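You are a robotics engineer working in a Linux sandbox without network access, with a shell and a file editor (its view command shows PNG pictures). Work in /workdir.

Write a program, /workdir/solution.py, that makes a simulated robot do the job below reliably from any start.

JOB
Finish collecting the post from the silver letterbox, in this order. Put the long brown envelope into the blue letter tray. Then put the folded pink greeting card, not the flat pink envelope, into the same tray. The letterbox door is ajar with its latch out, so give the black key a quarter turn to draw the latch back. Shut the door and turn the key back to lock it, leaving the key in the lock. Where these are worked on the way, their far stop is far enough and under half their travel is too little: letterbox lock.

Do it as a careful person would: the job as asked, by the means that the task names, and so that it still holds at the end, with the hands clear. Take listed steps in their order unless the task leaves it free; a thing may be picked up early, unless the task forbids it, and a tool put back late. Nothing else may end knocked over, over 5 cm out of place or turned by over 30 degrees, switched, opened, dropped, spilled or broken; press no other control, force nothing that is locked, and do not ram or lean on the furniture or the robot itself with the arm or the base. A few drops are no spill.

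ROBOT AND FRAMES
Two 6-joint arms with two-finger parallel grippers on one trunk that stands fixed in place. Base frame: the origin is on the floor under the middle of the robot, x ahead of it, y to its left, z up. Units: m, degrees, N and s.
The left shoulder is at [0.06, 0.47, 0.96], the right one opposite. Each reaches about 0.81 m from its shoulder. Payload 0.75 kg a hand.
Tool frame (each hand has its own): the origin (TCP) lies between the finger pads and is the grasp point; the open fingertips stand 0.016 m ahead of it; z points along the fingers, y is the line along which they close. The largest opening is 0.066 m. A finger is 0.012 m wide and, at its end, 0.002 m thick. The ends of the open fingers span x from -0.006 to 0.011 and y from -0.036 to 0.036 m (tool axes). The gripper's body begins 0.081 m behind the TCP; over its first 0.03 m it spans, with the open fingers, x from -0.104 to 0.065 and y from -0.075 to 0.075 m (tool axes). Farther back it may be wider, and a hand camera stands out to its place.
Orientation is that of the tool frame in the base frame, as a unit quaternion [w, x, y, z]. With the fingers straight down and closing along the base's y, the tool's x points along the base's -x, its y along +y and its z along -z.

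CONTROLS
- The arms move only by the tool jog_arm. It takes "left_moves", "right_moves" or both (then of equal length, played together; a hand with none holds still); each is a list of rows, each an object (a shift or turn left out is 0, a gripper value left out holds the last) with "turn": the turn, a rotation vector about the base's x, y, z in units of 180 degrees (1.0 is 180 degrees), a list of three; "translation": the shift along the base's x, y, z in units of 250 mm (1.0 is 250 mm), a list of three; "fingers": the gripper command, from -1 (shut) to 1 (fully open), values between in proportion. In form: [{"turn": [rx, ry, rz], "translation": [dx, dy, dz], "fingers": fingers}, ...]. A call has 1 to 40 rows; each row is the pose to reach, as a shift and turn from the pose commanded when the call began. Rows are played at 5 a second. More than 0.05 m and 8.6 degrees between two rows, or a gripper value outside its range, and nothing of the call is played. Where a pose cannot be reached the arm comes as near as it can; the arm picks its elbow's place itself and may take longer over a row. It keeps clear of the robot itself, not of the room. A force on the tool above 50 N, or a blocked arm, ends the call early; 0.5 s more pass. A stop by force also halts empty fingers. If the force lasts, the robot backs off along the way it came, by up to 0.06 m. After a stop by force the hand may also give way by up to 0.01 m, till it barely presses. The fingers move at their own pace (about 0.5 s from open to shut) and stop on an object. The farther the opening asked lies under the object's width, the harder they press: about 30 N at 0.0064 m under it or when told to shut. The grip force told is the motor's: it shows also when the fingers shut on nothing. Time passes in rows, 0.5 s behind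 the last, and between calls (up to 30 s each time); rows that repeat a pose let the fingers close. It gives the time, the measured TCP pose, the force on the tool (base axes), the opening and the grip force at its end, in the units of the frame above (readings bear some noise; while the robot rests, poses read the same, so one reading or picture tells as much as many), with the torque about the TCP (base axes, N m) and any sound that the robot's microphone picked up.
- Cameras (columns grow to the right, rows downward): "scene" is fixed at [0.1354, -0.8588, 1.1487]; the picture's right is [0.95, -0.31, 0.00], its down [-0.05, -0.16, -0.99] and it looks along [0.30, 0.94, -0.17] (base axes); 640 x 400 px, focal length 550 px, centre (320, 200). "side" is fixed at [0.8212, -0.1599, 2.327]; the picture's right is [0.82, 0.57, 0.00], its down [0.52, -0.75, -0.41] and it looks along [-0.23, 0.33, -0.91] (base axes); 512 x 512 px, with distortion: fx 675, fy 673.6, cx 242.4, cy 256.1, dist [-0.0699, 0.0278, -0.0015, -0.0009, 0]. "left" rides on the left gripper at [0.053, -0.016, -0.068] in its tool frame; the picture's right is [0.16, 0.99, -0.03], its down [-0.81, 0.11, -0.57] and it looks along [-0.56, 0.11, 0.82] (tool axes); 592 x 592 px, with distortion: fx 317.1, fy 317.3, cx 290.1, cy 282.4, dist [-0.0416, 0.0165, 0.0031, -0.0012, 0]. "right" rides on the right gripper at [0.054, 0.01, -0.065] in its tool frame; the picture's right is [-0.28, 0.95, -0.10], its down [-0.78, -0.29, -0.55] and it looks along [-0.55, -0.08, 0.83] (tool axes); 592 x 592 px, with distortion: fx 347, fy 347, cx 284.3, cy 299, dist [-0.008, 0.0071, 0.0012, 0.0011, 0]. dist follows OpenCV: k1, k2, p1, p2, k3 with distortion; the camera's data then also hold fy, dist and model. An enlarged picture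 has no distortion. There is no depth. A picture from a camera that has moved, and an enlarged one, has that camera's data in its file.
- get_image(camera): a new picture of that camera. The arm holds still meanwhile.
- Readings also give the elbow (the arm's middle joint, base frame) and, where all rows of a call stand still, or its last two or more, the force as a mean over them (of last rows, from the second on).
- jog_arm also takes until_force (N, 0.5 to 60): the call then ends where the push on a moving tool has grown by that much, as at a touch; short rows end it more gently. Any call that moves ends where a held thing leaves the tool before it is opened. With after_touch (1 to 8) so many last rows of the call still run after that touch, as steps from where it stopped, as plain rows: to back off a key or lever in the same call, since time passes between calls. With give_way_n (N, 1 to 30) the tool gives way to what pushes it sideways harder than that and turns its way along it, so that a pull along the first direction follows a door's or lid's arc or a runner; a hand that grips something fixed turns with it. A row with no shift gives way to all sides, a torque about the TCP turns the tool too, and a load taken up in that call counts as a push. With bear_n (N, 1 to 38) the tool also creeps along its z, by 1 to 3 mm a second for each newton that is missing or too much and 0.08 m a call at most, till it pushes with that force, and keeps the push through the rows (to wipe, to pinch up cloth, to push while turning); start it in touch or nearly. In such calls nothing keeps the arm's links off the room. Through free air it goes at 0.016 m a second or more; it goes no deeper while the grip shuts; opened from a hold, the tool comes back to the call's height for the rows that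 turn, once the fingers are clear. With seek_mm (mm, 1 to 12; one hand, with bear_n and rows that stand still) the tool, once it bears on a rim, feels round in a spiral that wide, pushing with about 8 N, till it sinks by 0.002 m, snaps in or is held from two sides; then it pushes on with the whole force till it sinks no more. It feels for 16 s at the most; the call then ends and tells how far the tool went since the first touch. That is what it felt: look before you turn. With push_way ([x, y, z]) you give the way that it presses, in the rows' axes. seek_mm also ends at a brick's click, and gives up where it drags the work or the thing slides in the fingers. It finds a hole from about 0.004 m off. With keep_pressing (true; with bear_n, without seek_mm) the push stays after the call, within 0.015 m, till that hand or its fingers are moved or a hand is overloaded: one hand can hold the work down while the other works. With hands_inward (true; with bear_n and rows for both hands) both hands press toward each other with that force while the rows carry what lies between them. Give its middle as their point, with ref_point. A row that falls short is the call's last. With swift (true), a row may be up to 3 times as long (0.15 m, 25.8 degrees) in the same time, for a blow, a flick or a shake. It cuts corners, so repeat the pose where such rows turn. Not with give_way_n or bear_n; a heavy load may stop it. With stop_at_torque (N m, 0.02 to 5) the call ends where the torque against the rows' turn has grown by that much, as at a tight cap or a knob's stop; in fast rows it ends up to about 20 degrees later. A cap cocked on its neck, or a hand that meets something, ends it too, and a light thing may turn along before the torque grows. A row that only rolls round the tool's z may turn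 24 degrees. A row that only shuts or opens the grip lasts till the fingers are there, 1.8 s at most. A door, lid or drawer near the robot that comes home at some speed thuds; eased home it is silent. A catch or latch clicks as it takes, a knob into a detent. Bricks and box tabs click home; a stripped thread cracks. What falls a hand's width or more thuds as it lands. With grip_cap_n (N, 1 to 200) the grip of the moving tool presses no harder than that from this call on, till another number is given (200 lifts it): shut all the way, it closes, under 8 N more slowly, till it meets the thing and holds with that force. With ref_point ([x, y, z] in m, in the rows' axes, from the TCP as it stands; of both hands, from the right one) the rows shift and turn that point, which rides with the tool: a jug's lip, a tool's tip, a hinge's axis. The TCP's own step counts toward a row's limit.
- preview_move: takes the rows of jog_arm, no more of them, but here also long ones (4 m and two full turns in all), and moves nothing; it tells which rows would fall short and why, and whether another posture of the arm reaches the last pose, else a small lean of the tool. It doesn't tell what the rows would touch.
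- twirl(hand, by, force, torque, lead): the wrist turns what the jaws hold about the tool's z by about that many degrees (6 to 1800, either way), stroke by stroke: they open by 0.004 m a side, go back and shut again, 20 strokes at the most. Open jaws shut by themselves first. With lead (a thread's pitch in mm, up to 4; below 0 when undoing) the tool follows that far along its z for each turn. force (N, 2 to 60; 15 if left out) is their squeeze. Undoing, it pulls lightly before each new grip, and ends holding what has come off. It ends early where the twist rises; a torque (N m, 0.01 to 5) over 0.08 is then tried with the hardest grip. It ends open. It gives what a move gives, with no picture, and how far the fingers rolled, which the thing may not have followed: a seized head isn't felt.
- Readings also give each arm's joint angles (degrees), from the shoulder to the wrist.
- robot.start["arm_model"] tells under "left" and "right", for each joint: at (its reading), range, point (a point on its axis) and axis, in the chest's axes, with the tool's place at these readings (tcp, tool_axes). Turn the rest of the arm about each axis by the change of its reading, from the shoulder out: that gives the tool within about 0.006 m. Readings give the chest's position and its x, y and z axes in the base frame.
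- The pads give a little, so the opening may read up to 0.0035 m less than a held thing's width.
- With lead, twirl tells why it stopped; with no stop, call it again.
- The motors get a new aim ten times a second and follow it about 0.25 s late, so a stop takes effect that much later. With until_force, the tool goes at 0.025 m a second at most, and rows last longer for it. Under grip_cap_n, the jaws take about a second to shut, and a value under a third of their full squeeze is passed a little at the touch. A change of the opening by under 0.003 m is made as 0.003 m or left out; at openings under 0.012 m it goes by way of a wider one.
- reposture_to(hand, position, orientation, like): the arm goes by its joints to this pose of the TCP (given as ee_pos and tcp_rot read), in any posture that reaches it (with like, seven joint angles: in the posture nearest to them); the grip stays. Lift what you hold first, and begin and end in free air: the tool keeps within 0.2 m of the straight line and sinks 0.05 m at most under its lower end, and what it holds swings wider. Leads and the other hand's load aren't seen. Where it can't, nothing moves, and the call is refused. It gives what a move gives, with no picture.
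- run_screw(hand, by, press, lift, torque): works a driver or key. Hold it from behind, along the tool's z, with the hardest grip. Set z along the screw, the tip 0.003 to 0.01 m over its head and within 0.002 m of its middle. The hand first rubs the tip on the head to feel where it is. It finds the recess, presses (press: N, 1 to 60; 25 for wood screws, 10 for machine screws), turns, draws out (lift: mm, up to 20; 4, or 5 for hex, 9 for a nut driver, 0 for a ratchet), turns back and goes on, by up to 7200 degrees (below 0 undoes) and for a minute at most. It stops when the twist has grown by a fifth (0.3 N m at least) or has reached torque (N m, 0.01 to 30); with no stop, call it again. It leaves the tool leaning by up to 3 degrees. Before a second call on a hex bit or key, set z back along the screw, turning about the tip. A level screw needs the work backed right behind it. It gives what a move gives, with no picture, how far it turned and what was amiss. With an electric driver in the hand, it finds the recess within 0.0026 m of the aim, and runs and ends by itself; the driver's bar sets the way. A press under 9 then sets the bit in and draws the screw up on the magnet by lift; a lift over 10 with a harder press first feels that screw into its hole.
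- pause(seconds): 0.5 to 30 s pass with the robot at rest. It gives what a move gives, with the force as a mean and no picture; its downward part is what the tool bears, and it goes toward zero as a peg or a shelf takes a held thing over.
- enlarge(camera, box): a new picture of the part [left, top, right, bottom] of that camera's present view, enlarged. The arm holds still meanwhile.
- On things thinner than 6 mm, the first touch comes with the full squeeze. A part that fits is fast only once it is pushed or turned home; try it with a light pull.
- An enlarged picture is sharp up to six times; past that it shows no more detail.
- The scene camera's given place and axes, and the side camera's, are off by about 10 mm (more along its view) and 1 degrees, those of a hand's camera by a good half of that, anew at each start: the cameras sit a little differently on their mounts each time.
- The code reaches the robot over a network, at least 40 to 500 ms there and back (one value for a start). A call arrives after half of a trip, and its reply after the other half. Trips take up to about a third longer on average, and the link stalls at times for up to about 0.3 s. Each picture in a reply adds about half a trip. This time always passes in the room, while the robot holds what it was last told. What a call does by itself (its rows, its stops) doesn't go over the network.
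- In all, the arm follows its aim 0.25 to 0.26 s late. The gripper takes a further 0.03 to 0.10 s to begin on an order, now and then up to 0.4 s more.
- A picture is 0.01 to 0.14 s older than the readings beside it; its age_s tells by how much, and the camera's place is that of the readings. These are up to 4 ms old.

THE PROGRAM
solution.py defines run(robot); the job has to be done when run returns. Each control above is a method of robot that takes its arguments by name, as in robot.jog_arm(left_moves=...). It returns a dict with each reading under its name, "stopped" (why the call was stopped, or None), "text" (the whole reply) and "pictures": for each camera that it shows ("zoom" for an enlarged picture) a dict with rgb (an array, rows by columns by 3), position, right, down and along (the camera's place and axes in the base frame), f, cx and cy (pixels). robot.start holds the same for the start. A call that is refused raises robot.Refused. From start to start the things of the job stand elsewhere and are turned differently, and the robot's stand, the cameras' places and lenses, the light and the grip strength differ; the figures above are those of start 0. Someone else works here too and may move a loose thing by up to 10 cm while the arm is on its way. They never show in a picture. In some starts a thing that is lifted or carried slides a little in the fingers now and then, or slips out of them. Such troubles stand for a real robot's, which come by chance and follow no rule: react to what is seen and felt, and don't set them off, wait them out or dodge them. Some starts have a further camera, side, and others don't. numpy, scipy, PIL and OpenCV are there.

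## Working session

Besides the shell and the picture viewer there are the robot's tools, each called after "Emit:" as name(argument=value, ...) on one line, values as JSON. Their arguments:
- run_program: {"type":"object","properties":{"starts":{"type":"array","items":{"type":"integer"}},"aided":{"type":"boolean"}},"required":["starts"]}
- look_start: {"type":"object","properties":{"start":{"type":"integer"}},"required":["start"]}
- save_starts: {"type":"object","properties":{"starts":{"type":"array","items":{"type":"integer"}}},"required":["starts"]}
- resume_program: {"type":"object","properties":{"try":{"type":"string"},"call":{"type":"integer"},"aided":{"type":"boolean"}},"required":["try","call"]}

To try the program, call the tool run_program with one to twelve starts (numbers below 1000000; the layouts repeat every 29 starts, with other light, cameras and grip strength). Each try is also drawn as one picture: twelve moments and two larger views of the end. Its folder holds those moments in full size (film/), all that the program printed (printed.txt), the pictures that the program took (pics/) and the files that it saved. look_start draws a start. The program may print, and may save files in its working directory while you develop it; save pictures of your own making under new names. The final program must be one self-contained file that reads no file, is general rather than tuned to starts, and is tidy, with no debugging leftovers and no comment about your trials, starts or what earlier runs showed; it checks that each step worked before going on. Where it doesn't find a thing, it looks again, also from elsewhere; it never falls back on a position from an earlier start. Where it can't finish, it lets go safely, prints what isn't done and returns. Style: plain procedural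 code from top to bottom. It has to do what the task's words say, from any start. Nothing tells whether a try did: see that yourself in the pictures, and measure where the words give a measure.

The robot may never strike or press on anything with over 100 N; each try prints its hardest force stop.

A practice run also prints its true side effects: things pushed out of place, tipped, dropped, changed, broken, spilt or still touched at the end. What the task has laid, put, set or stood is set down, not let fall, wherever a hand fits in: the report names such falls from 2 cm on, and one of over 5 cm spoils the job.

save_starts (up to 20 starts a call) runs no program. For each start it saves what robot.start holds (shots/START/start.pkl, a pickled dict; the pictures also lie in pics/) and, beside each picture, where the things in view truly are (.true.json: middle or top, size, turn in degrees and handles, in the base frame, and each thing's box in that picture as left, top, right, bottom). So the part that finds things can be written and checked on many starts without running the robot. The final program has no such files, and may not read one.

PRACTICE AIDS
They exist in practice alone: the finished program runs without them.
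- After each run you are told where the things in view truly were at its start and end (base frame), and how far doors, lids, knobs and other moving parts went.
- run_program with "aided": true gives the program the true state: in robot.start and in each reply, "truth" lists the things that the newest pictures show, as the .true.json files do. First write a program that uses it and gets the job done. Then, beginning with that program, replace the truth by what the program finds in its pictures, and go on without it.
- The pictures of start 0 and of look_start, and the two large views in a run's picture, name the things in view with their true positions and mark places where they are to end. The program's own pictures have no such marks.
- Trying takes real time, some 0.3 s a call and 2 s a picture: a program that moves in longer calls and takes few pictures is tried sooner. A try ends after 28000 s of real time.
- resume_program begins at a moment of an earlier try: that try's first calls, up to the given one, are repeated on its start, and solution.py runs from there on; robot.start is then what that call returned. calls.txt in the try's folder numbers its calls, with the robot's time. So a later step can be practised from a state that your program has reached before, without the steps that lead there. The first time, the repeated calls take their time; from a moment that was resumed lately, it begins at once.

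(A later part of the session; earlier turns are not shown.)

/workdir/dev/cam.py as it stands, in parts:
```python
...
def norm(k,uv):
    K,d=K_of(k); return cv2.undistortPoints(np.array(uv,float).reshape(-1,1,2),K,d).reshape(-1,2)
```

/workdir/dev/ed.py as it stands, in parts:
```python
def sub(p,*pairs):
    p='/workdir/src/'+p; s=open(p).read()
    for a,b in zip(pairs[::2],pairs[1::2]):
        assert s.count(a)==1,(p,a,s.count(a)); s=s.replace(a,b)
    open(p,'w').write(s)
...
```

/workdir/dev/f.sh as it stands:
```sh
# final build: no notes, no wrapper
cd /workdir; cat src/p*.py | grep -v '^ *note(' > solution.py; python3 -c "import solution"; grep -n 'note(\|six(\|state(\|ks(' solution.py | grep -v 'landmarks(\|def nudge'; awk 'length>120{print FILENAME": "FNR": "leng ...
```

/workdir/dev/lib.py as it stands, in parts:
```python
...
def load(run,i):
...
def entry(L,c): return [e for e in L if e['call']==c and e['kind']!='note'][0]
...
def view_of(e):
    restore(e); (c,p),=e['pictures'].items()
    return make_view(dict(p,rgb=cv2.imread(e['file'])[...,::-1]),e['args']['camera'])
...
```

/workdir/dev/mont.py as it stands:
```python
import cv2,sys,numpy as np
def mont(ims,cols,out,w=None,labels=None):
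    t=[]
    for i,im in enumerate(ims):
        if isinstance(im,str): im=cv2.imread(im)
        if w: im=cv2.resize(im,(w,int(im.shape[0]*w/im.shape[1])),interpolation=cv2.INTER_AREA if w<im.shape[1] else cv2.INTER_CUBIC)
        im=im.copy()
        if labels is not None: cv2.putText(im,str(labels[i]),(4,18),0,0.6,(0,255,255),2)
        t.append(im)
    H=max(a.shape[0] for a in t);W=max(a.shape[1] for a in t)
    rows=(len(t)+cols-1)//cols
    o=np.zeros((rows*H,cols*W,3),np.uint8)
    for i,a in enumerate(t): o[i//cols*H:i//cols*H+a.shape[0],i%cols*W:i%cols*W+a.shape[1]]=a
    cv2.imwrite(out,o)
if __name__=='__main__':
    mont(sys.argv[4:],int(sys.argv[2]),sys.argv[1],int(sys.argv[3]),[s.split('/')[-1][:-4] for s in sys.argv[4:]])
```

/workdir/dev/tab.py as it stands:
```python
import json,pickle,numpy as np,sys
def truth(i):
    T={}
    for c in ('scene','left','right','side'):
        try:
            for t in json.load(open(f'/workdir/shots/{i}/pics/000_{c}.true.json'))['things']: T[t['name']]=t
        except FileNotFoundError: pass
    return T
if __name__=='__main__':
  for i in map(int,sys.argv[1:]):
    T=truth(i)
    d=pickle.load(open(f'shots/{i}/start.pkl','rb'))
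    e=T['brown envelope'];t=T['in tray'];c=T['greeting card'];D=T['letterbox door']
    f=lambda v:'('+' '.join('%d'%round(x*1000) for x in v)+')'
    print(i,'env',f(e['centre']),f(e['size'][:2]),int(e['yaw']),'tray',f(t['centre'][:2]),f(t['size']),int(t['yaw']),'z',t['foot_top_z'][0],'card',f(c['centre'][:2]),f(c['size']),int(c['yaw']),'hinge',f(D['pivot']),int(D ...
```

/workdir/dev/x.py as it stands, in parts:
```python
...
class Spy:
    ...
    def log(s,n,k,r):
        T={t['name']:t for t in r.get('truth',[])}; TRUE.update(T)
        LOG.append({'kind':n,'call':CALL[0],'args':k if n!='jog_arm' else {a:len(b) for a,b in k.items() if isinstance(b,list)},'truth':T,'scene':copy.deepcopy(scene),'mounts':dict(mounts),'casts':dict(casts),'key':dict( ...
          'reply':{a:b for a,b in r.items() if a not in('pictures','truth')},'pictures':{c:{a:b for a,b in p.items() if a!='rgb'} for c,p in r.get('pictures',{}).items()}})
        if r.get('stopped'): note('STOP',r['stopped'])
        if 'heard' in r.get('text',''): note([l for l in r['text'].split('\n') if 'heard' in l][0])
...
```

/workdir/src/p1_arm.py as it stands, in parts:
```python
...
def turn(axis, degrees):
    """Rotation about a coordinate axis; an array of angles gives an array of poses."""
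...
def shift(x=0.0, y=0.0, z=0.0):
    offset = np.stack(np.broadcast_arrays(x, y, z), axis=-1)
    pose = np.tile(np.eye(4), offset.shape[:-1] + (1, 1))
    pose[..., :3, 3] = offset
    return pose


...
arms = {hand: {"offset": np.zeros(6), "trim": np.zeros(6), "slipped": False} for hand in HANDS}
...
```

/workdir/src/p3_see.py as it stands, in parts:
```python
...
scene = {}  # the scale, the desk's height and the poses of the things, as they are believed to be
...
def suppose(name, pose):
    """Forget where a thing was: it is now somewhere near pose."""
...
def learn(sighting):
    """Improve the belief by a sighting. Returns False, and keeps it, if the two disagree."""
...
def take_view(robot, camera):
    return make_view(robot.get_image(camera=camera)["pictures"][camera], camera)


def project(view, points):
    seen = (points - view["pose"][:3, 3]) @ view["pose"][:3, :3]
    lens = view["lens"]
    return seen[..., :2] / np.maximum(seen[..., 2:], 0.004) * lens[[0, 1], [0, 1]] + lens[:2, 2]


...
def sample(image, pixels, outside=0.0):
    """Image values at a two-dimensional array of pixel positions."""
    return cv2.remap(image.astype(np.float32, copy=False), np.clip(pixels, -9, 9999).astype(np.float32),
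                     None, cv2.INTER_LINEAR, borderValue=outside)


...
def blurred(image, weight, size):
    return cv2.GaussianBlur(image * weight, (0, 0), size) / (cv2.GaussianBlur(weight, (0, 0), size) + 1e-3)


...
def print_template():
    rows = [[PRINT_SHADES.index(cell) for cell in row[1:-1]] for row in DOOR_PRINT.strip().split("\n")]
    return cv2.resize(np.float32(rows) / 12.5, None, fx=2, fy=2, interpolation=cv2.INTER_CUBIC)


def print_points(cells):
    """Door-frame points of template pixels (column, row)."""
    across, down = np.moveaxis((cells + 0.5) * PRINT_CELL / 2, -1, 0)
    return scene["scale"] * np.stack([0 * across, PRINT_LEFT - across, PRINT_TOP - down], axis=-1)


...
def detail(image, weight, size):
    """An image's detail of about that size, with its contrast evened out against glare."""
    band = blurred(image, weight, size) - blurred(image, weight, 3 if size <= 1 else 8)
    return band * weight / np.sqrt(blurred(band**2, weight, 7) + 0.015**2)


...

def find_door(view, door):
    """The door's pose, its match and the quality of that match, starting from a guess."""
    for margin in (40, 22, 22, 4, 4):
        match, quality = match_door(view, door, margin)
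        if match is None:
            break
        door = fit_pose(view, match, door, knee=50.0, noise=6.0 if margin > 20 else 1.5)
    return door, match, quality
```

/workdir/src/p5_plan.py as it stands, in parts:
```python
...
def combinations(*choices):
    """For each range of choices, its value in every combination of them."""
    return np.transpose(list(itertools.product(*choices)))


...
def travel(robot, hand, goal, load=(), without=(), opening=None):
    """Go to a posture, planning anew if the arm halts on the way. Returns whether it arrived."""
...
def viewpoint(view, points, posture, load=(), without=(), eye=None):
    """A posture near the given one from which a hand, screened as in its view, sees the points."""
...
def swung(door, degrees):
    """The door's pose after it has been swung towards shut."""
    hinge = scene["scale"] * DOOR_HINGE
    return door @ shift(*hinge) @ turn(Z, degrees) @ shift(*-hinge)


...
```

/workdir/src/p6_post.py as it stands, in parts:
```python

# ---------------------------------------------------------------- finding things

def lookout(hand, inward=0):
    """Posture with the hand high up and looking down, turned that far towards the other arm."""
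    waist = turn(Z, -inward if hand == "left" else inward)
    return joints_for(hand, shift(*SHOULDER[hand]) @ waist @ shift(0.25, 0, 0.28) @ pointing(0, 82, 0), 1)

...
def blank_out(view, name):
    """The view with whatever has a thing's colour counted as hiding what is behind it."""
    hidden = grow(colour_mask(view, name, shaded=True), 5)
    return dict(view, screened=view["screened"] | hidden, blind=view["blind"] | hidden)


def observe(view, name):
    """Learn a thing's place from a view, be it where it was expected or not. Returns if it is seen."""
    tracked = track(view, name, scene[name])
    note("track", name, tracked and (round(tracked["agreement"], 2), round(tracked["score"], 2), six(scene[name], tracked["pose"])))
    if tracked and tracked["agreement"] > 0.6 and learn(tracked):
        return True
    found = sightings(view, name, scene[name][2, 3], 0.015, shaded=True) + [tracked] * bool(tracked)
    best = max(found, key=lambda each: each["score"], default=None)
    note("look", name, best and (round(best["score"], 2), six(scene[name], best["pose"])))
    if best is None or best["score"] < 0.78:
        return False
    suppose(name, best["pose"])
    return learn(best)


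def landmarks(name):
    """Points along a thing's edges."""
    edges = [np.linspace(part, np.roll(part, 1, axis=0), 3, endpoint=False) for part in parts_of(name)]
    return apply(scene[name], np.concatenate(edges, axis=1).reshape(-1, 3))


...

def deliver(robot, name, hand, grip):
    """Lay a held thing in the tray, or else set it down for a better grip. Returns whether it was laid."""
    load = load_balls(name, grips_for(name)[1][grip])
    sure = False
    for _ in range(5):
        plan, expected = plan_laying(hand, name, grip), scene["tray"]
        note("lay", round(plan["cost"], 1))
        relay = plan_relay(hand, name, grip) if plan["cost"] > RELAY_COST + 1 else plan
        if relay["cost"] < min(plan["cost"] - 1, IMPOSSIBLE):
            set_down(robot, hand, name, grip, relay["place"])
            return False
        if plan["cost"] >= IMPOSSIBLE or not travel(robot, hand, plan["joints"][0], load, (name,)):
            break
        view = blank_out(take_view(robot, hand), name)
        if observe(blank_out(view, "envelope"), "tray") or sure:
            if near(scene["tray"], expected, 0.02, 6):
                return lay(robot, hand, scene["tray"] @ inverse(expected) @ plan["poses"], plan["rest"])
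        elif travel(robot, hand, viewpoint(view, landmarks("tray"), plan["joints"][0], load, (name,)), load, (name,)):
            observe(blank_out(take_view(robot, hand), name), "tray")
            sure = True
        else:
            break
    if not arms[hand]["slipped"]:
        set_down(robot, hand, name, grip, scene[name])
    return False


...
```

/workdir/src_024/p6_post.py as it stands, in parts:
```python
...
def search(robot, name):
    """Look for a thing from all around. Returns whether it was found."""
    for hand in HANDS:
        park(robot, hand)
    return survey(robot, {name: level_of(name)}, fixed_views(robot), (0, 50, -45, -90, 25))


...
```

```bash
cd /workdir && cat src/p7_lock.py src/p9_run.py dev/x.py
```

```text
# ---------------------------------------------------------------- the lock

LATCH_OUT, LATCH_IN = 0, 90  # the lock's two stops
WORKING_ANGLES = {LATCH_IN: (16, 12, 20), LATCH_OUT: (-1.2,)}  # the door's, for turning to each stop
STIFF_PRY = 14  # a lock that twists the bow this far between the fingers is stiff


def ajar():
    return wrap(heading(scene["box"][:, 0]) - heading(scene["door"][:, 0]))


def box_behind(door, angle):
    """The box's pose if its door stands ajar by that angle."""
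    return door @ shift(*scene["scale"] * DOOR_HINGE) @ turn(Z, angle) @ shift(*-scene["scale"] * BOX_HINGE)


def expect_door(door, angle):
    suppose("door", door)
    scene["box"] = box_behind(scene["door"], angle)


def observe_door(view):
    """Learn the door's place from a view. Returns its pose as that view shows it, or None."""
    angle = ajar()
    guesses = [swung(scene["door"], swing) for swing in (0, 12, -12, -24)]
    guesses += [scene["door"] @ shift(x, y) for x in (-0.06, 0.06) for y in (0, -0.08, 0.08)]
    for guess in guesses:
        door, match, quality = find_door(view, guess)
        note("door", round(quality, 2), six(scene["door"], door))
        if quality > 0.63:
            expect_door(door, angle)
            learn({"view": view, "name": "door", "match": match, "pose": door})
            place_view(view)
            return find_door(view, scene["door"])[0]
    return None


def observe_box(view, door):
    """Learn the box's heading: that along which the lines on its top run. Returns whether they show."""
    light = np.log(view["smooth"].mean(axis=2) + 15)
    hidden = np.float32(view["blind"] | grow(silhouette(view, door, [scene["scale"] * box_corners(*DOOR_EXTENT)]), 3))
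    x, y = np.meshgrid(np.arange(-0.1, 0.07, 0.001), np.linspace(-0.08, 0.08, 50))
    top = scene["scale"] * np.stack([x, y, 0 * x + BOX_HALF[2]], axis=-1)
    angles, scores = np.arange(-6, 60, 0.5), []
    for angle in angles:
        pixels = project(view, apply(box_behind(door, angle), top))
        slopes = np.clip(np.gradient(sample(light, pixels), axis=1), -0.08, 0.08) * (sample(hidden, pixels, 1.0) == 0)
        scores.append(np.sum(slopes.mean(axis=0) ** 2))
    note("BOX", angles[np.argmax(scores)], "%.1f" % (max(scores) / np.median(scores)), state())
    if max(scores) < 2.7 * np.median(scores):
        return False
    scene["box"] = box_behind(scene["door"], angles[np.argmax(scores)])
    return True


def observe_key(view, door):
    """Learn the key's twist from its dark bow. Returns whether the bow shows in front of the lock."""
    rim = ring(BOW_RADIUS, 20)
    bow = scene["scale"] * (KEY_BOW + np.vstack([rim + [0, 0, side * BOW_THICKNESS / 2] for side in (-1, 1)]))
    middle = apply(door, bow.mean(axis=0))
    zoom = 3000 * np.linalg.norm(middle - view["pose"][:3, 3]) / view["lens"][0, 0]
    warp = np.diag([zoom, zoom, 1])
    warp[:2, 2] = 80 - zoom * project(view, middle)
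    dark = cv2.warpAffine(-brightness(view), warp[:2], (160, 160), borderMode=cv2.BORDER_REPLICATE)
    crop = dict(view, lens=warp @ view["lens"], rgb=dark)
    scores = {}
    for twist in range(-30, 121, 3):
        shape = np.float32(silhouette(crop, door @ turn(X, twist), [bow]))[3:-3, 3:-3]
        shape -= cv2.GaussianBlur(shape, (0, 0), 6)
        scores[twist] = cv2.matchTemplate(dark, shape, cv2.TM_CCORR).max() / (np.linalg.norm(shape) + 1e-6)
    key["twist"] = max(scores, key=scores.get)
    note("KEY", key["twist"], round(max(scores.values())), state())
    return scores[key["twist"]] > 8


def look_at_letterbox(robot, plan):
    """Look down on the letterbox with the hand of a plan. Returns whether it was found."""
    hand = plan["hand"]
    park(robot, OTHER[hand])
    corners = apply(scene["box"], scene["scale"] * box_corners((-0.09, -0.09, -0.07), (0.03, 0.09, 0.14)))
    found = False
    for posture, eye in ((plan["joints"][0], (-0.27, 0, 0.27)), (overlooking(hand, corners[0]), (-0.27, 0, 0.3)),
                         (overlooking(hand, corners[0]), (-0.35, -0.08, 0.33))):
        travel(robot, hand, viewpoint(open_views[hand], corners, posture, eye=apply(scene["box"], eye)),
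               opening=FULL_OPENING)
        view = take_view(robot, hand)
        door = observe_door(view)
        found |= door is not None
        if door is not None and observe_box(view, door):
            break
    return found


def look_at_key(robot, hand):
    """Look at door and key from close by. Returns the door's pose as seen, or None."""
    view = take_view(robot, hand)
    door = observe_door(view)
    if door is None or not observe_key(view, door):
        return None
    return shift(*door[:3, 3]) @ turn(Z, heading(scene["door"][:, 0]))


def push_door(robot, plan):
    """Swing the door by pushing it with the fingertips."""
    hand, pushed = plan["hand"], swung(scene["door"], plan["swing"])
    before = scene["door"] @ shift(-0.03) @ plan["grip"]
    note("push", hand, round(plan["cost"], 1), plan["index"])
    if travel(robot, hand, plan["joints"][0], opening=0.0) and settle(robot, hand, before, 0.004):
        glide(robot, hand, pushed @ plan["grip"], 0.004)
        expect_door(pushed, ajar() - plan["swing"])
        glide(robot, hand, before, 0.006)


def pry_angle(hand, thickness):
    """How far the hand is twisted against the bow, by how far the bow has pried the fingers open."""
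    return np.interp(arms[hand]["opening"] - thickness, (0, 0.001, 0.003, 0.007, 0.012), (0, 13, 19, 32, 44))


def let_go(robot, hand):
    """Open the fingers round the key.

    Near the locked position the key is free to rattle out, so the upper finger beds it in its slot.
    """
    if key["twist"] < 20:
        held = arms[hand]["pose"]
        for opening, lower in ((0.0, 0.005), (0.005, 0.0055), (0.0085, 0.0065)):
            glide(robot, hand, shift(z=-lower) @ held, 0.004, opening)
        glide(robot, hand, held, 0.0007)


def twist_to(robot, plan, twist, lags, swing=0.0):
    """Twist the pinched key, swinging the door meanwhile. Returns whether the move ran to its end.

    The move is brisk, because the letterbox creeps about for as long as a stiff lock rocks it.
    """
    hand, door, lean = plan["hand"], scene["door"], plan["lean"]
    arm = arms[hand]
    start = key["twist"] + difference(key_pose(door, key["twist"], lean), arm["pose"])[1] @ door[:3, 0]
    span, key["twist"] = abs(twist - start), twist
    poses = np.array([key_pose(swung(door, part * swing), start + part * (twist - start), lean,
                               lag=np.interp(part * span, (0, min(span, 50)), lags))
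                      for part in np.linspace(0, 1, int(span / 7) + 2)])
    poses[:, :3, 3] += arm["pose"][:3, 3] - poses[0, :3, 3]
    path = np.unwrap(joints_for(hand, poses, np.sign(arm["joints"][4])), period=360, axis=0)
    return follow(robot, hand, arm["joints"] + path[1:] - path[0], swift=True)


def twist_key(robot, plan, stop):
    """Turn the pinched key to a stop, unless it jams, and untwist. Returns whether it got there."""
    hand, way = plan["hand"], np.sign(stop - 45)
    thickness, pry = arms[hand]["opening"], 0
    lack = way * (stop - key["twist"]) + KEY_PLAY + key.get("pry", 0)  # what the lock still has to turn
    step = 150 if key.get("pry", 0) > STIFF_PRY else 52
    while True:
        step = min(step, lack + 5, way * (plan["reach"] - key["twist"]))
        pressing = min(step / 60, 1.5) if stop == LATCH_OUT and lack > 35 else 0  # till the latch is behind the frame
        if not twist_to(robot, plan, key["twist"] + way * step, (way * pry, way * key.get("pry", 0)), pressing):
            return False
        pry = pry_angle(hand, thickness)
        note("t%.0f w%.1f" % (key["twist"], arms[hand]["opening"] * 1000), state())
        lack = way * (stop - key["twist"]) + KEY_PLAY + key.setdefault("pry", pry)
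        if lack < -2 or pry > max(key["pry"] + 7, STIFF_PRY) or way * (plan["reach"] - key["twist"]) < 1:
            break
        step = 150 if key["pry"] > STIFF_PRY else 20
    if twist_to(robot, plan, stop if lack < 4 else key["twist"] - way * (KEY_PLAY + pry), (way * pry, 0)):
        let_go(robot, hand)
    return lack < 4


def stroke(robot, plan, door, stop):
    """Pinch the key, swing the door by it as planned, turn it and let go. Returns if it met the stop."""
    hand, lean, turned = plan["hand"], plan["lean"], False
    set_opening(robot, hand, 0.035)
    if settle(robot, hand, key_pose(door, key["twist"], lean), 0.001):
        set_opening(robot, hand, 0.0)
        note("held", arms[hand]["opening"], 1000 * key["aside"])
        if 0.002 < arms[hand]["opening"] < 0.008:
            door = swung(door, plan["swing"])
            expect_door(door, max(0, ajar() - plan["swing"]))
            if glide(robot, hand, key_pose(door, key["twist"], lean), 0.004):
                turned = twist_key(robot, plan, stop)
        else:  # the fingers met short of the bow, or on the lock's bezel behind it
            key["ahead"] += 0.003 * np.sign(arms[hand]["opening"] - BOW_THICKNESS)
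        set_opening(robot, hand, np.interp(arms[hand]["opening"], (0.002, 0.003, 0.012, 0.02), (0.016, 0.025, 0.025, 0.035)))
    glide(robot, hand, arms[hand]["pose"] @ shift(z=-KEY_READY), 0.006)
    set_opening(robot, hand, FULL_OPENING)
    return turned


def plan_turning(stop):
    """The next move towards having the lock at a stop and the door as that needs: a stroke or a push."""
    door, angles = scene["door"], WORKING_ANGLES[stop]
    goal = stop + np.sign(stop - 45) * (KEY_PLAY + key.get("pry", 28) + 10)
    plans = [plan_stroke(door, max(0, ajar() - angle), key["twist"], goal) for angle in angles]
    plan = min(plans, key=lambda plan: plan["cost"] - 0.6 * (plan is plans[0]))
    note("stroke", plan["hand"], plan["lean"], round(plan["reach"]), round(plan["cost"], 1), "ajar", round(ajar(), 1))
    swing = ajar() - max(0, min(angles) - 2)
    if swing > 7 and plan["cost"] > PUSH_COST + plan_stroke(swung(door, swing), 0, key["twist"], goal)["cost"]:
        return plan_push(door, swing)
    return plan


def turn_key(robot, stop):
    """Turn the key to a stop, with the door swung as that needs. Returns whether it is seen to stand there."""
    for _ in range(8):
        if not look_at_letterbox(robot, plan_turning(stop)):
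            return False
        plan = plan_turning(stop)
        hand, planned = plan["hand"], key["twist"]
        if plan["cost"] >= IMPOSSIBLE:
            return False
        park(robot, OTHER[hand])
        if "grip" in plan:
            push_door(robot, plan)
        elif travel(robot, hand, plan["joints"][0], opening=FULL_OPENING):
            settle(robot, hand, key_pose(scene["door"], planned, plan["lean"], KEY_READY), 0.003)
            door = look_at_key(robot, hand)
            if door is not None and abs(key["twist"] - planned) < 20:
                turned = stroke(robot, plan, door, stop)
                door = look_at_key(robot, hand)
                if door is not None:
                    slide = apply(inverse(arms[hand]["pose"]) @ door, scene["scale"] * KEY_BOW)[0]
                    note("s%.0f/1" % (1000 * slide))
                    if turned and abs(key["twist"] - stop) < 13:
                        return True
                    key["aside"] = np.clip(key["aside"] + 0.001 * np.sign(slide) * (abs(slide) > 0.008), -0.002, 0.001)
    return False


def lock_letterbox(robot):
    """Draw the latch back, shut the door and lock it. Returns whether it is seen shut with the key in."""
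    for _ in range(2):
        if not (turn_key(robot, LATCH_IN) and turn_key(robot, LATCH_OUT)
                and look_at_letterbox(robot, plan_turning(LATCH_OUT))):
            return False
        if ajar() < 4:
            return True
    return False


# ---------------------------------------------------------------- the job

def do_job(robot):
    """Work through the steps in their order. Returns what isn't done, or None."""
    get_ready(robot)
    if not find(robot, ["envelope"], survey):
        return "the brown envelope wasn't found, so nothing was begun"
    place_letterbox()
    if not (find(robot, ["card"], survey) and find(robot, ["tray"], survey)):
        return "the card or the tray wasn't found, so nothing was begun"
    place_letterbox()
    note("survey", round(scene["scale"], 3), round(scene["desk"], 3))
    if not put_in_tray(robot, ["envelope"]):
        return "the envelope and the card aren't in the tray, and the letterbox isn't locked"
    if not put_in_tray(robot, ["card", "fallen card"]):
        return "the card isn't in the tray, and the letterbox isn't locked"
    if not lock_letterbox(robot):
        return "the letterbox isn't seen to be shut and locked with its key in"
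    return None


def run(robot):
    undone = do_job(robot)
    for hand in HANDS:
        park(robot, hand)
    note("END", undone, state(), ks())
    if undone:
        print("Not done:", undone)


# ---- dev wrapper
import pickle,copy,traceback
LOG=[]; TRUE={}; CALL=[0]
np.set_printoptions(precision=0,suppress=True,linewidth=200)
def six(a,b):
    d=inverse(a)@b; return np.r_[d[:3,3]*1000,Rotation.from_matrix(d[:3,:3]).as_rotvec(degrees=True)].round().astype(int).tolist()
def note(*a):
    t=' '.join(str(x) for x in a).replace('np.float64',''); LOG.append({'kind':'note','text':t,'call':CALL[0]}); open('notes.txt','a').write('%d %s\n'%(CALL[0],t))
def state():
    g=lambda n,k='now':TRUE.get(n,{}).get(k)
    return 'L%s D%s'%(g('letterbox lock'),g('letterbox door'))+(' T%s'%g('letterbox','tilt') if g('letterbox','tilt') else '')
def koff():
    K=TRUE['letterbox lock']; k=TRUE['black key']; R=turn(Z,heading(K['axis']))[:3,:3]
    d=(np.array(k['centre'])-K['pivot'])@R*1000
    return d,k['tilt'],wrap(k['yaw']-heading(K['axis']),180)
def ks():
    if 'black key' not in TRUE: return ''
    d,t,y=koff(); return '%.0f,%.0f t%s'%(d[0],d[2],t)
class Spy:
    def __init__(s,r): s.r=r; s.start=r.start; s.Refused=r.Refused; s.log('start',{},r.start)
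    def log(s,n,k,r):
        T={t['name']:t for t in r.get('truth',[])}; TRUE.update(T)
        LOG.append({'kind':n,'call':CALL[0],'args':k if n!='jog_arm' else {a:len(b) for a,b in k.items() if isinstance(b,list)},'truth':T,'scene':copy.deepcopy(scene),'mounts':dict(mounts),'casts':dict(casts),'key':dict(key),'belief':copy.deepcopy(belief),'arms':copy.deepcopy(arms),
          'reply':{a:b for a,b in r.items() if a not in('pictures','truth')},'pictures':{c:{a:b for a,b in p.items() if a!='rgb'} for c,p in r.get('pictures',{}).items()}})
        if r.get('stopped'): note('STOP',r['stopped'])
        if 'heard' in r.get('text',''): note([l for l in r['text'].split('\n') if 'heard' in l][0])
    def __getattr__(s,n):
        def f(**k):
            try: r=getattr(s.r,n)(**k)
            except s.Refused as e: note('REFUSED',n,e); raise
            CALL[0]+=1; s.log(n,k,r); return r
        return f
_run=run
def run(robot):
    try: _run(Spy(robot))
    except Exception: note(traceback.format_exc()); print(traceback.format_exc()[-600:])
    pickle.dump(LOG,open('log.pkl','wb'))
```

```bash
cd /workdir; cp -r src src_061; sh dev/f.sh; ls runs | tail -8; cat runs/061_start5056/notes.txt | cut -c1-170 | head -120
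```

```text
solution.py: 873: 123
solution.py: 991: 122
solution.py: 1188: 126
solution.py: 1359: 123
solution.py: 1635: 125
1715 solution.py
060_start5072
060_start5074
061_start5052
061_start5053
061_start5054
061_start5056
061_start5057
061_start5058
5 mount 0.98
10 mount 0.98
12 group [('e', 'le', (0.96)), ('e', 'le', (0.91)), ('e', 'si', (0.78)), ('e', 'sc', (0.71)), ('e', 'le', (0.67))]
12 chi2
12 chi1
12 chi4
12 chi2
12 group [('c', 'si', (0.91)), ('c', 'sc', (0.91)), ('c', 'ri', (0.85)), ('c', 'ri', (0.63))]
12 chi1
12 chi6
12 chi3
12 group [('t', 'sc', (0.65)), ('t', 'le', (0.56))]
14 group [('t', 'le', (0.86)), ('t', 'sc', (0.65)), ('t', 'le', (0.56))]
14 chi2
14 survey 0.96 0.675
14 SHOVE envelope 254
14 SHOVE tray 123
14 pick envelope left 16 3.4
16 track envelope ((0.97), (0.97), [39, 12, 0, 0, -1, -19])
16 chi554
16 look envelope ((0.99), [39, 12, 0, 0, -1, -19])
16 chi0
20 group [('e', 'le', (0.99)), ('e', 'sc', (0.8)), ('e', 'si', (0.8))]
20 chi0
20 chi2
20 pick envelope left 17 2.0
22 track envelope ((0.99), (0.99), [-4, 1, -1, 0, 0, 0])
22 chi2
24 track envelope ((0.99), (0.88), [2, 3, 2, 0, 0, 0])
24 chi1
25 ~1/1
25 ~2/46
26 ~2/1
29 shows 11606
29 lay 1.4
32 track tray ((0.81), (0.5), [-42, -75, -36, 0, 1, 13])
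32 chi573
32 look tray ((0.5), [-42, -75, -36, 0, 1, 13])
34 track tray ((0.47), (0.34), [-32, -49, -77, -1, -2, 10])
34 look tray ((0.37), [-96, -101, 0, 0, 0, 13])
34 lay 1.4
36 track tray ((0.01), (0.01), [-15, -35, -8, 0, 0, -24])
36 look tray ((0.35), [-35, -89, -1, 0, 1, 13])
37 sink 7
42 track tray ((0.51), (0.45), [-40, -90, -2, 0, 0, 12])
42 look tray ((0.59), [-41, -92, 1, 0, 0, 13])
42 in tray 0.18 1.0
42 SHOVE card 74
42 SHOVE tray 74
42 pick card left 15 0.2
44 track card None
44 look card ((0.71), [88, -40, 1, 1, 0, 5])
48 group [('c', 'le', (0.94)), ('c', 'sc', (0.89))]
48 chi2
48 chi12
48 pick card left 75 0.4
50 track card ((0.94), (0.94), [3, -1, 5, 0, -1, 2])
50 chi5
52 track card ((0.93), (0.82), [2, 2, 5, 0, 0, 0])
52 chi3
53 ~2/2
53 ~2/57
54 ~1/0
58 shows 8470
58 lay 0.3
62 track tray None
62 look tray None
64 track tray ((0.02), (0.02), [29, 24, 19, 0, 0, -49])
64 look tray ((0.34), [-158, -135, 0, 0, 0, -164])
64 lay 0.3
66 track tray None
66 look tray None
67 sink 7
71 track tray ((0.01), (0.01), [4, -6, -16, 0, 0, 2])
71 look tray ((0.14), [-104, -106, 2, 0, 0, 35])
71 in tray 0.15 1.0
71 SHOVE door 51
71 stroke left ((-20, -20), (0, 0)) 145 2.3 ajar 25.0
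73 door 0.0 [-96, -8, 99, 29, -13, -14]
73 door 0.09 [-56, -25, 121, -4, -18, 10]
73 door 0.2 [-55, -64, 109, 26, -17, 22]
73 door 0.17 [-73, -42, -17, 7, 1, -14]
73 door 0.22 [-36, -34, -122, -1, 7, 1]
73 door 0.22 [-36, -34, -122, -1, 7, 1]
73 door 0.0 [-56, 60, -14, 0, -1, 2]
73 door 0.13 [-81, -38, 153, -46, -43, -32]
73 door 0.17 [103, -83, 44, -13, -3, 7]
73 door 0.0 [51, 56, -62, 13, 30, -27]
75 door 0.0 [9, -34, -49, 1, 1, 0]
75 door 0.0 [-35, -19, 117, 15, -14, 33]
75 door 0.14 [-74, 12, 56, -1, -12, -15]
75 door 0.0 [-56, 25, 17, -3, -4, -23]
75 door 0.22 [-33, -45, -136, -1, 6, 4]
75 door 0.19 [-62, -69, 20, -2, 0, 1]
75 door 0.0 [-81, 28, 81, -11, 3, 13]
75 door 0.0 [146, -18, -157, -5, 2, -63]
75 door 0.17 [157, -59, -27, -5, 23, 55]
75 door 0.12 [261, 179, -164, 16, 15, -48]
77 door 0.18 [51, -18, -33, 1, 7, 21]
77 door 0.16 [76, 58, -95, 25, 14, 46]
77 door 0.19 [-25, -41, -83, -4, 13, -23]
77 door 0.15 [-60, 1, 77, -1, -6, -27]
77 door 0.23 [-54, -36, -67, 0, 3, 0]
77 door 0.23 [-55, -36, -67, 0, 3, 0]
77 door 0.0 [-99, 48, 76, -7, 7, -11]
77 door 0.13 [-52, 39, 72, 27, -13, -125]
77 door 0.17 [42, -65, 52, 2, 3, -17]
77 door 0.16 [-69, -58, 148, 7, -19, 12]
78 END the letterbox isn't seen to be shut and locked with its key in L0.0 D25.0 -2,-1 t2
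```

```bash
cd /workdir && cat dev/pic.py dev/lib.py; python3 dev/pic.py 061:5056:14 061:5056:32 061:5056:34 061:5056:42 061:5056:73 061:5056:75 061:5056:77 061:5056:71
```

```text
# montage of pictures: run:start:call ...
from lib import *
ims=[]
for a in sys.argv[1:]:
    r,s,c=a.split(':'); ims.append(cv2.imread(entry(load(r,int(s)),int(c))['file']))
mont(ims,min(3,len(ims)),'/workdir/tmp/m.png',420)
import glob,pickle,sys,time
sys.path.insert(0,'/workdir/dev')
from mont import mont
from tab import truth
for _f in sorted(glob.glob('/workdir/src/p*.py')): exec(compile(open(_f).read(),_f,'exec'))
np.set_printoptions(precision=1,suppress=True,linewidth=200)
def start(i): return pickle.load(open(f'/workdir/shots/{i}/start.pkl','rb'))
def true_door(T):
    s=T['in tray']['size'][1]/0.3305; D=T['letterbox door']
    yaw=heading(np.array(D['pivot'])-D['handles'][0])-heading(DOOR_HINGE-KEY_BOW)
    return shift(*D['handles'][0])@turn(Z,yaw)@shift(*(-KEY_BOW*s))
def six(a,b):
    d=inverse(a)@b; return np.r_[d[:3,3]*1000,Rotation.from_matrix(d[:3,:3]).as_rotvec(degrees=True)]
def true_world(i):
    T=truth(i%29); s=T['in tray']['size'][1]/0.3305; W={}
    door=true_door(T); byaw=heading(door[:3,0])+25
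    e=T['brown envelope']; W['envelope']=shift(*e['centre'])@turn(Z,byaw+wrap(e['yaw']+90-byaw,180))
    desk=T['in tray']['centre'][2]-T['in tray']['size'][2]/2
    t=T['in tray']; W['tray']=shift(*t['centre'][:2],desk)@turn(Z,t['yaw']-90)
    c=T['greeting card']; W['card']=shift(*c['centre'][:2],desk)@turn(Z,c['yaw'])@shift(-0.0036*s,-0.0139*s)@turn(Z,15.5)
    W['door']=door
    return W,s,desk
def survey_views(i,run='014'):
    S=pickle.load(open(f'/workdir/runs/{run}_start{i}/survey.pkl','rb')); V=[]
    for h in HANDS: mounts[h]=np.eye(4)
    take_readings(S['start'])
    for h in HANDS: V.append(make_view(S['start']['pictures'][h],h))
    for c,p,a in S['views']:
        for h in HANDS: arms[h].update(a[h])
        V.append(make_view(p,c))
    return V
def draw(im,v,pose,parts,col):
    for c in cv2.findContours(silhouette(v,pose,parts).astype(np.uint8),cv2.RETR_LIST,1)[0]: cv2.polylines(im,[c],True,col)
def bgr(v): return np.ascontiguousarray(v['rgb'][...,::-1])
def set_true(i):
    W,s,desk=true_world(i); scene.update(W,scale=s,desk=desk)
    scene['box']=W['door']@shift(*DOOR_HINGE*s)@turn(Z,25)@shift(*-BOX_HINGE*s); return s
def note(*a): print(*a)
def load(run,i):
    d=f'/workdir/runs/{run}_start{i}'; L=pickle.load(open(d+'/log.pkl','rb'))
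    F=[f for f in sorted(glob.glob(d+'/pics/*.png')) if '/000_' not in f]
    for e,f in zip([e for e in L if e['kind'] in('get_image','enlarge')],F): e['file']=f
    if 'casts' not in L[0]:
        for c in L[0]['pictures']:
            G=sorted(glob.glob(d+f'/pics/*_{c}.png'))[:3 if c in HANDS else 2]
            calibrate_colours([{'camera':c,'smooth':cv2.GaussianBlur(np.float32(cv2.imread(g)[...,::-1]),(0,0),0.9)} for g in G])
    else: casts.update([e for e in L if 'casts' in e][-1]['casts'])
    T={}
    for e in L:
        T=dict(T,**e.get('truth',{})); e['all']=T
    return L
def entry(L,c): return [e for e in L if e['call']==c and e['kind']!='note'][0]
def restore(e):
    scene.clear(); scene.update(e['scene']); mounts.clear(); mounts.update(e['mounts'])
    for h in HANDS: arms[h].update(e['arms'][h])
    belief.update({k:v.copy() for k,v in e['belief'].items()})
    if len(belief['mean'])==42:
        ix=list(range(38))+list(range(34,42)); belief['mean']=belief['mean'][ix]; belief['covariance']=belief['covariance'][np.ix_(ix,ix)]+np.diag([0]*38+[1]*4+[0]*4)
def view_of(e):
    restore(e); (c,p),=e['pictures'].items()
    return make_view(dict(p,rgb=cv2.imread(e['file'])[...,::-1]),e['args']['camera'])
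def state(): return ''
```

View /workdir/tmp/m.png

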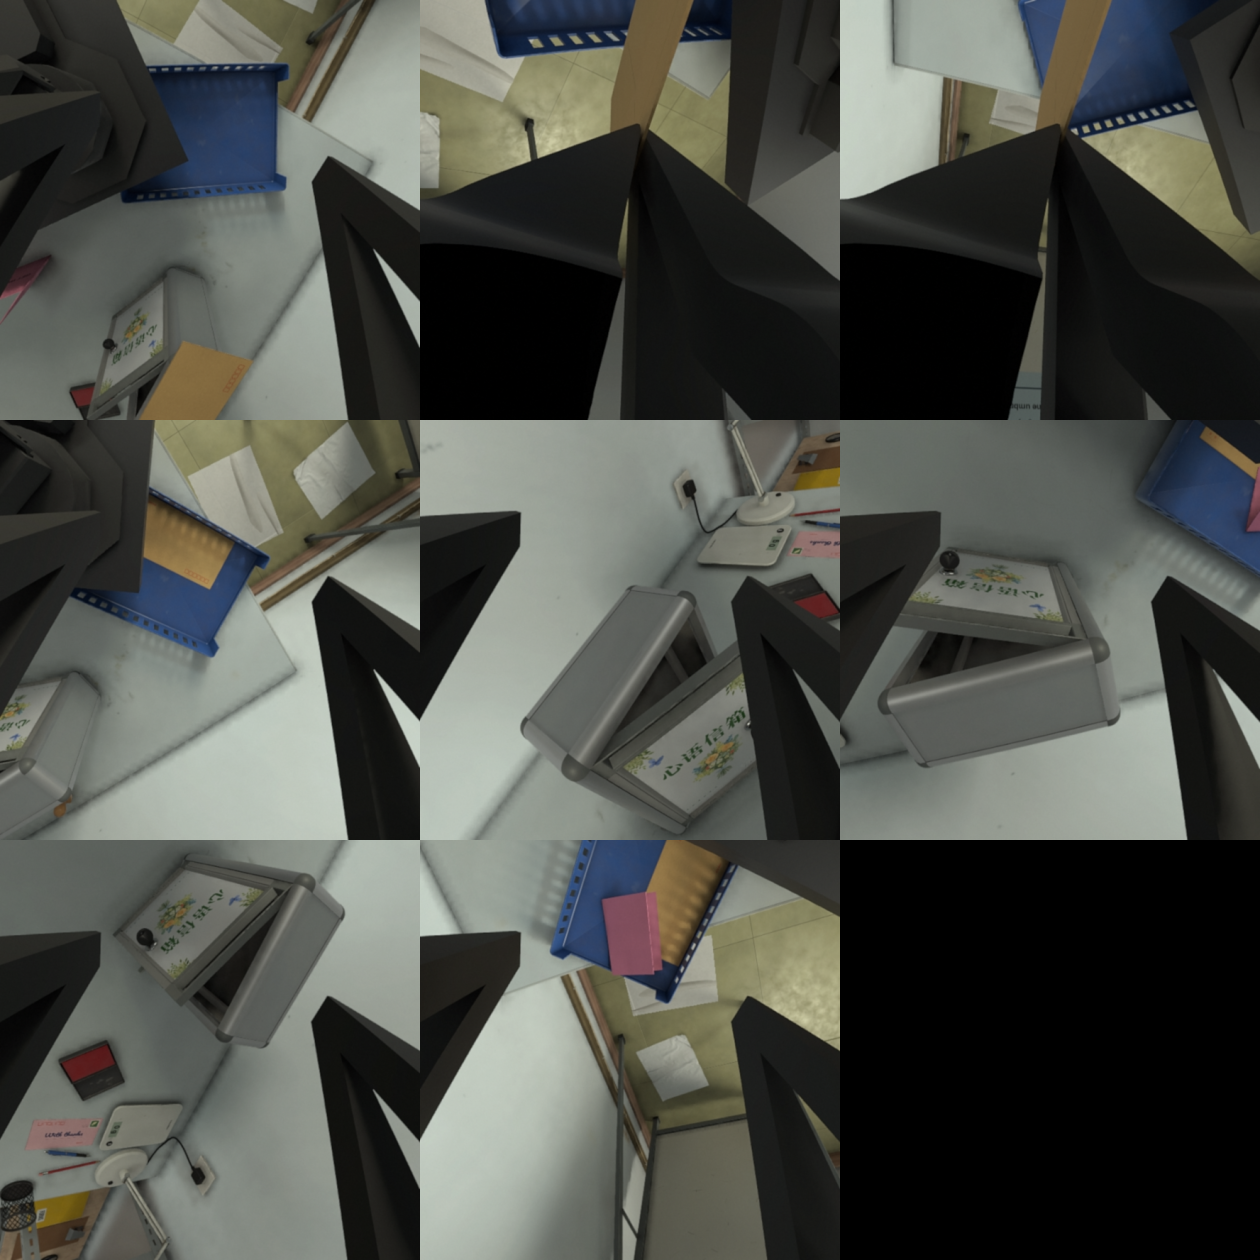

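```bash
cd /workdir && for s in 5057 5053; do echo == $s; grep -E 'tray|lay|sink|chi' runs/061_start$s/notes.txt | awk '$1>14' | grep -B0 -A1 -E 'tray|lay' | grep -v '^--' | cut -c1-100 | head -40; done
python3 - <<'E'
import glob,re
from collections import Counter
C=Counter(); 
for f in sorted(glob.glob('/workdir/runs/0[456][0-9]_start*/notes.txt')):
    r=int(f.split('/')[-2][:3])
    if r<48 or r>60: continue
    L=open(f).read().split('\n'); seq=None
    for i,l in enumerate(L):
        w=l.split()
        if len(w)<2: continue
        if w[1]=='lay' and seq is None: seq=[]
        if seq is None: continue
        if w[1:3]==['track','tray']: seq.append('T'+(w[3]+w[4]).replace('(','').replace(')','') if len(w)>4 else 'TNone')
        if w[1:3]==['look','tray']: seq.append('L'+w[3].strip('(),'))
        if w[1].startswith('chi') and seq: seq.append(w[1])
        if w[1] in('sink','group'):
            k=sum(x[0]=='T' for x in seq); C[k,w[1]]+=1
            if any(x[0]=='L' for x in seq): print(f.split('/')[-2],int(f.split('start')[1].split('/')[0])%29,' '.join(seq))
            seq=None
print(C)
E
```

```text
== 5057
16 SHOVE tray 322
18 chi81
31 lay 2.1
34 track tray ((0.04), (0.02), [-27, 44, -46, 0, 0, 21])
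34 look tray ((0.15), [-86, 97, 0, 1, 0, 87])
36 track tray ((0.17), (0.14), [-20, 14, 3, 0, 0, -3])
36 look tray ((0.71), [-101, 20, 1, 0, 0, -3])
36 lay 2.1
40 track tray ((0.07), (0.04), [-23, 50, -44, 0, 0, 23])
40 look tray ((0.14), [-120, 46, -3, 0, 0, -62])
41 sink 3
46 track tray ((0.54), (0.47), [-95, 11, 7, 0, 0, -3])
46 look tray ((0.58), [-98, 15, 2, 0, 0, -3])
46 in tray 0.24 1.0
46 SHOVE tray 96
52 chi2
62 lay 0.4
66 track tray ((0.16), (0.09), [-16, 1, -7, 0, 0, 87])
66 look tray ((0.26), [-27, -172, 0, 0, 0, 88])
68 track tray ((0.46), (0.31), [-26, -44, -34, 0, 0, -2])
68 look tray ((0.31), [-38, -64, 0, 0, 0, -2])
68 lay 0.4
70 track tray ((0.1), (0.05), [-29, -15, -9, 0, 0, -6])
70 look tray ((0.26), [-27, -172, 0, 0, 0, 87])
71 sink 7
75 track tray ((0.5), (0.41), [-40, -58, -11, 0, 1, 1])
75 look tray ((0.43), [-40, -63, 0, 0, 0, 0])
75 in tray 0.12 1.0
77 chi1
== 5053
27 lay 0.7
30 track tray ((0.86), (0.5), [0, -89, 17, 0, 1, 17])
30 chi708
30 look tray ((0.57), [-25, -92, 0, 0, 0, 17])
32 track tray ((0.18), (0.14), [-9, -21, 14, 0, 1, 17])
32 look tray ((0.65), [-22, -95, 0, 0, 0, 17])
32 lay 0.7
34 track tray ((0.85), (0.5), [0, -89, 16, 0, 1, 17])
34 chi713
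34 look tray ((0.57), [-23, -92, 0, 0, 0, 17])
35 sink 3
40 track tray ((0.86), (0.85), [-18, -88, 3, 0, 0, 14])
40 chi927
40 look tray ((0.98), [-18, -88, 3, 0, 0, 14])
40 chi4
40 in tray 0.2 1.0
40 SHOVE tray 157
42 chi1
56 lay 0.2
59 track tray ((0.76), (0.42), [-40, 57, -45, 0, 1, -15])
59 chi573
59 look tray ((0.44), [-36, 96, 0, 0, 0, -105])
61 track tray ((0.31), (0.3), [-14, 84, 10, 0, 0, -13])
61 look tray ((0.96), [-64, 97, 7, 0, 0, -13])
61 chi5
61 lay 0.1
63 track tray ((0.65), (0.32), [4, 1, -6, 0, 0, -1])
63 chi2
68 track tray ((0.99), (0.98), [9, -11, 2, 1, 0, -2])
68 chi16
68 in tray 0.11 1.0
70 chi2
048_start301 11 T0.62,0.26, chi87 L0.26 T0.78,0.71, chi2 T0.69,0.29, chi95 L0.29
048_start304 14 TNone L0.1 T0.68,0.68, chi4 TNone L0.06
048_start306 16 T0.62,0.35, chi49 L0.37 T0.97,0.86, chi2 T0.61,0.34, chi89 L0.43
048_start308 18 T0.37,0.21, L0.52 T0.98,0.98, chi71 L0.98 chi22 T0.29,0.17, L0.39
048_start309 19 T0.53,0.3, L0.31 T0.91,0.91, chi5 T0.54,0.31, L0.31
049_start312 22 TNone LNone T0.81,0.81, chi2 TNone LNone
049_start312 22 T0.42,0.21, L0.36 T0.78,0.73, chi2 T0.4,0.2, L0.36
049_start317 27 T0.12,0.08, L0.08 T0.98,0.89, chi2 T0.2,0.12, L0.12
049_start317 27 T0.8,0.46, chi423 L0.46 T0.79,0.72, chi3 T0.83,0.47, chi494 L0.47
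049_start318 28 T0.32,0.08, L0.12 T0.94,0.94, chi16 T0.75,0.25, chi3
051_start5002 14 TNone LNone T0.9,0.9, chi7 TNone LNone
055_start5015 27 T0.33,0.25, L0.33 T0.77,0.71, chi2 T0.89,0.69, chi2
055_start5015 27 T0.31,0.24, L0.34 T0.77,0.71, chi2 T0.26,0.2, L0.33
055_start5015 27 T0.31,0.24, L0.35 T0.77,0.71, chi1 T0.32,0.25, L0.33
055_start5015 27 T0.25,0.19, L0.34 T0.77,0.71, chi2 T0.3,0.23, L0.34
055_start5015 27 T0.24,0.19, L0.25 T0.77,0.71, chi2 T0.26,0.2, L0.32
055_start5015 27 T0.24,0.19, L0.35 T0.77,0.71, chi2 T0.32,0.24, L0.34
055_start5015 27 T0.3,0.24, L0.33 T0.77,0.71, chi1 T0.25,0.2, L0.31
056_start5013 25 T0.59,0.32, L0.32 T0.9,0.77, chi4 T0.6,0.33, L0.33
056_start5015 27 T0.24,0.17, L0.17 T0.8,0.72, chi2 T0.22,0.16, L0.16
057_start5019 2 T0.51,0.33, L0.33 T0.81,0.73, chi3 T0.73,0.47, chi1
057_start5020 3 T0.11,0.07, L0.14 T0.67,0.62, chi4 T0.18,0.1, L0.1
057_start5023 6 TNone LNone T0.93,0.93, chi3 TNone LNone
057_start5023 6 T0.68,0.38, chi54 L0.38 T0.81,0.75, chi5 T0.68,0.38, chi24
057_start5025 8 T0.41,0.19, L0.25 T0.99,0.99, chi11 T0.63,0.28, chi0
057_start5026 9 T0.33,0.16, L0.16 T0.98,0.84, chi6 T0.79,0.38, chi1
057_start5028 11 T0.17,0.08, L0.19 T0.78,0.7, chi2 T0.15,0.07, L0.19
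058_start5030 13 T0.64,0.34, chi47 L0.35 T0.99,0.99, chi7 T0.75,0.39, chi53 L0.39
058_start5033 16 T0.47,0.25, L0.25 T0.91,0.84, chi3 T0.45,0.23, L0.23
058_start5034 17 TNone LNone T0.94,0.88, chi4 T0.27,0.08, L0.13
058_start5039 22 T0.22,0.1, L0.1 T0.81,0.8, chi5 T0.27,0.12, L0.12
059_start5041 24 T0.54,0.25, L0.4 T0.98,0.98, chi26 T0.95,0.44, chi3
059_start5044 27 T0.23,0.14, L0.52 T0.99,0.91, chi10 T0.41,0.26, L0.26
060_start5045 28 TNone LNone T0.86,0.8, chi6 TNone LNone
060_start5074 28 TNone LNone T0.94,0.94, chi7 TNone LNone
Counter({(1, 'sink'): 148, (0, 'group'): 68, (3, 'sink'): 35})
```

```bash
cd /workdir && cat dev/ed.py && python3 - <<'E'
import sys; sys.path.insert(0,'dev')
from ed import *
sub('p6_post.py','''def observe(view, name):
    """Learn a thing's place from a view, be it where it was expected or not. Returns if it is seen."""''','''def observe(view, name, least=CLEARLY):
    """Learn a thing's place from a view, be it where it was expected or not. Returns if it is clearly seen.

    A poorer sighting, down to the least score, still tells where to look next.
    """''','''    if best is None or best["score"] < 0.78:
        return False
    suppose(name, best["pose"])
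    return learn(best)''','''    if best is None or best["score"] < least:
        return False
    suppose(name, best["pose"])
    return learn(best) and best["score"] >= CLEARLY''',
'''# ---------------------------------------------------------------- finding things

''','''# ---------------------------------------------------------------- finding things

CLEARLY, FAINTLY = 0.78, 0.25  # scores of sightings


''',
'''def deliver(robot''','''def confirm_tray(robot, view, name, load):
    """Look at the tray past a held thing, from where it shows best, until its place is sure."""
    hand = view["camera"]
    hover = arms[hand]["joints"]
    for _ in range(4):
        if not travel(robot, hand, viewpoint(view, landmarks("tray"), hover, load, (name,)), load, (name,)):
            break
        if observe(blank_out(take_view(robot, hand), name), "tray", FAINTLY):
            return True
    return False


def deliver(robot''',
'''        elif travel(robot, hand, viewpoint(view, landmarks("tray"), plan["joints"][0], load, (name,)), load, (name,)):
            observe(blank_out(take_view(robot, hand), name), "tray")
            sure = True''','''        elif confirm_tray(robot, view, name, load):
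            sure = True''')
sub('p3_see.py','''def find_door(view, door):''','''def door_guesses(view, door):
    """The door's expected pose, then those around it at which the view looks most like its print."""
    yield door
    template = print_template()
    wanted = detail(template, np.ones_like(template), 3)[2::4, 2::4]
    points = print_points(4 * np.argwhere(np.isfinite(wanted))[:, ::-1] + 2)
    size = 0.004 * view["lens"][0, 0] / np.linalg.norm(door[:3, 3] - view["pose"][:3, 3])
    ink, seen = -np.log(view["smooth"][..., 2] + 15), np.float32(~view["blind"])
    found = (blurred(ink, seen, 0.7 * size) - blurred(ink, seen, 2.5 * size)) * seen
    steps, best = np.linspace(-0.14, 0.14, 57), []
    for yaw in range(-40, 41, 8):
        poses = door @ shift(*combinations(steps, steps)) @ turn(Z, yaw)
        shown = sample(found, project(view, points @ poses[0, :3, :3].T + poses[:, None, :3, 3]))
        likeness = shown @ wanted.ravel() / (np.linalg.norm(shown, axis=1) + 0.3)
        best.append((likeness.max(), poses[likeness.argmax()]))
    for _, pose in sorted(best, key=lambda each: -each[0])[:6]:
        yield pose


def find_door(view, door):''')
sub('p7_lock.py','''    guesses = [swung(scene["door"], swing) for swing in (0, 12, -12, -24)]
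    guesses += [scene["door"] @ shift(x, y) for x in (-0.06, 0.06) for y in (0, -0.08, 0.08)]
    for guess in guesses:''','''    for guess in door_guesses(view, scene["door"]):''')
E
cat > dev/a60.py <<'E'
# coarse door search on logged views with shoved guesses
from lib import *
import re,multiprocessing as mp
cv2.setNumThreads(1)
def job(d):
    run,s=re.search(r'(\d+)_start(\d+)',d).groups(); L=load(run,int(s)); out=[]
    calls=sorted({e['call'] for e in L if e['kind']=='note' and e['text'].startswith('door')})
    high={e['call'] for e in L if e['kind']=='note' and e['text'].startswith('BOX')}
    r=np.random.default_rng(int(s))
    for c in calls[:5]:
        e=entry(L,c); v=view_of(e); n=[x['text'] for x in L if x['kind']=='note' and x['call']==c and x['text'].startswith('door')]
        a=r.uniform(0,6.28); g=scene['door']@shift(D*np.cos(a),D*np.sin(a))@turn(Z,r.uniform(-20,20)*(D>0))
        t=time.time(); res=None
        for i,p in enumerate(door_guesses(v,g)):
            door,m,q=find_door(v,p)
            if q>0.63: res=i; break
        out.append((run,s,c,c in high,len(n),n[-1].split()[1],res,round(time.time()-t,1)))
    return out
D=float(sys.argv[1])
with mp.Pool(8) as P: R=sum(P.map(job,sorted(glob.glob('/workdir/runs/05[789]_start*'))),[])
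from collections import Counter
print(sorted(Counter((x[3],str(x[6])) for x in R).items()), 'time',np.mean([x[7] for x in R]),max(x[7] for x in R))
for x in R:
    if x[6] is None or (D==0 and (x[6] or x[4]>1)): print(x)
E
nproc; cd dev && time python3 a60.py 0.1 | head -50; python3 a60.py 0 | head -40
```

```text
def sub(p,*pairs):
    p='/workdir/src/'+p; s=open(p).read()
    for a,b in zip(pairs[::2],pairs[1::2]):
        assert s.count(a)==1,(p,a,s.count(a)); s=s.replace(a,b)
    open(p,'w').write(s)
def cut(p,a,b,new):
    p='/workdir/src/'+p; s=open(p).read(); i=s.index(a); j=s.index(b,i) if b else len(s); open(p,'w').write(s[:i]+new+s[j:])
2
[((False, '0'), 6), ((False, '1'), 77), ((False, '2'), 2), ((True, '0'), 6), ((True, '1'), 75), ((True, '2'), 1), ((True, '3'), 1), ((True, '4'), 1), ((True, 'None'), 1)] time 5.393529411764707 9.3
('058', '5039', 73, True, 1, '0.86', None, 9.3)
[((False, '0'), 85), ((True, '0'), 85)] time 0.38470588235294123 0.6
real	2m7.338s
user	3m43.663s
sys	0m25.351s
```

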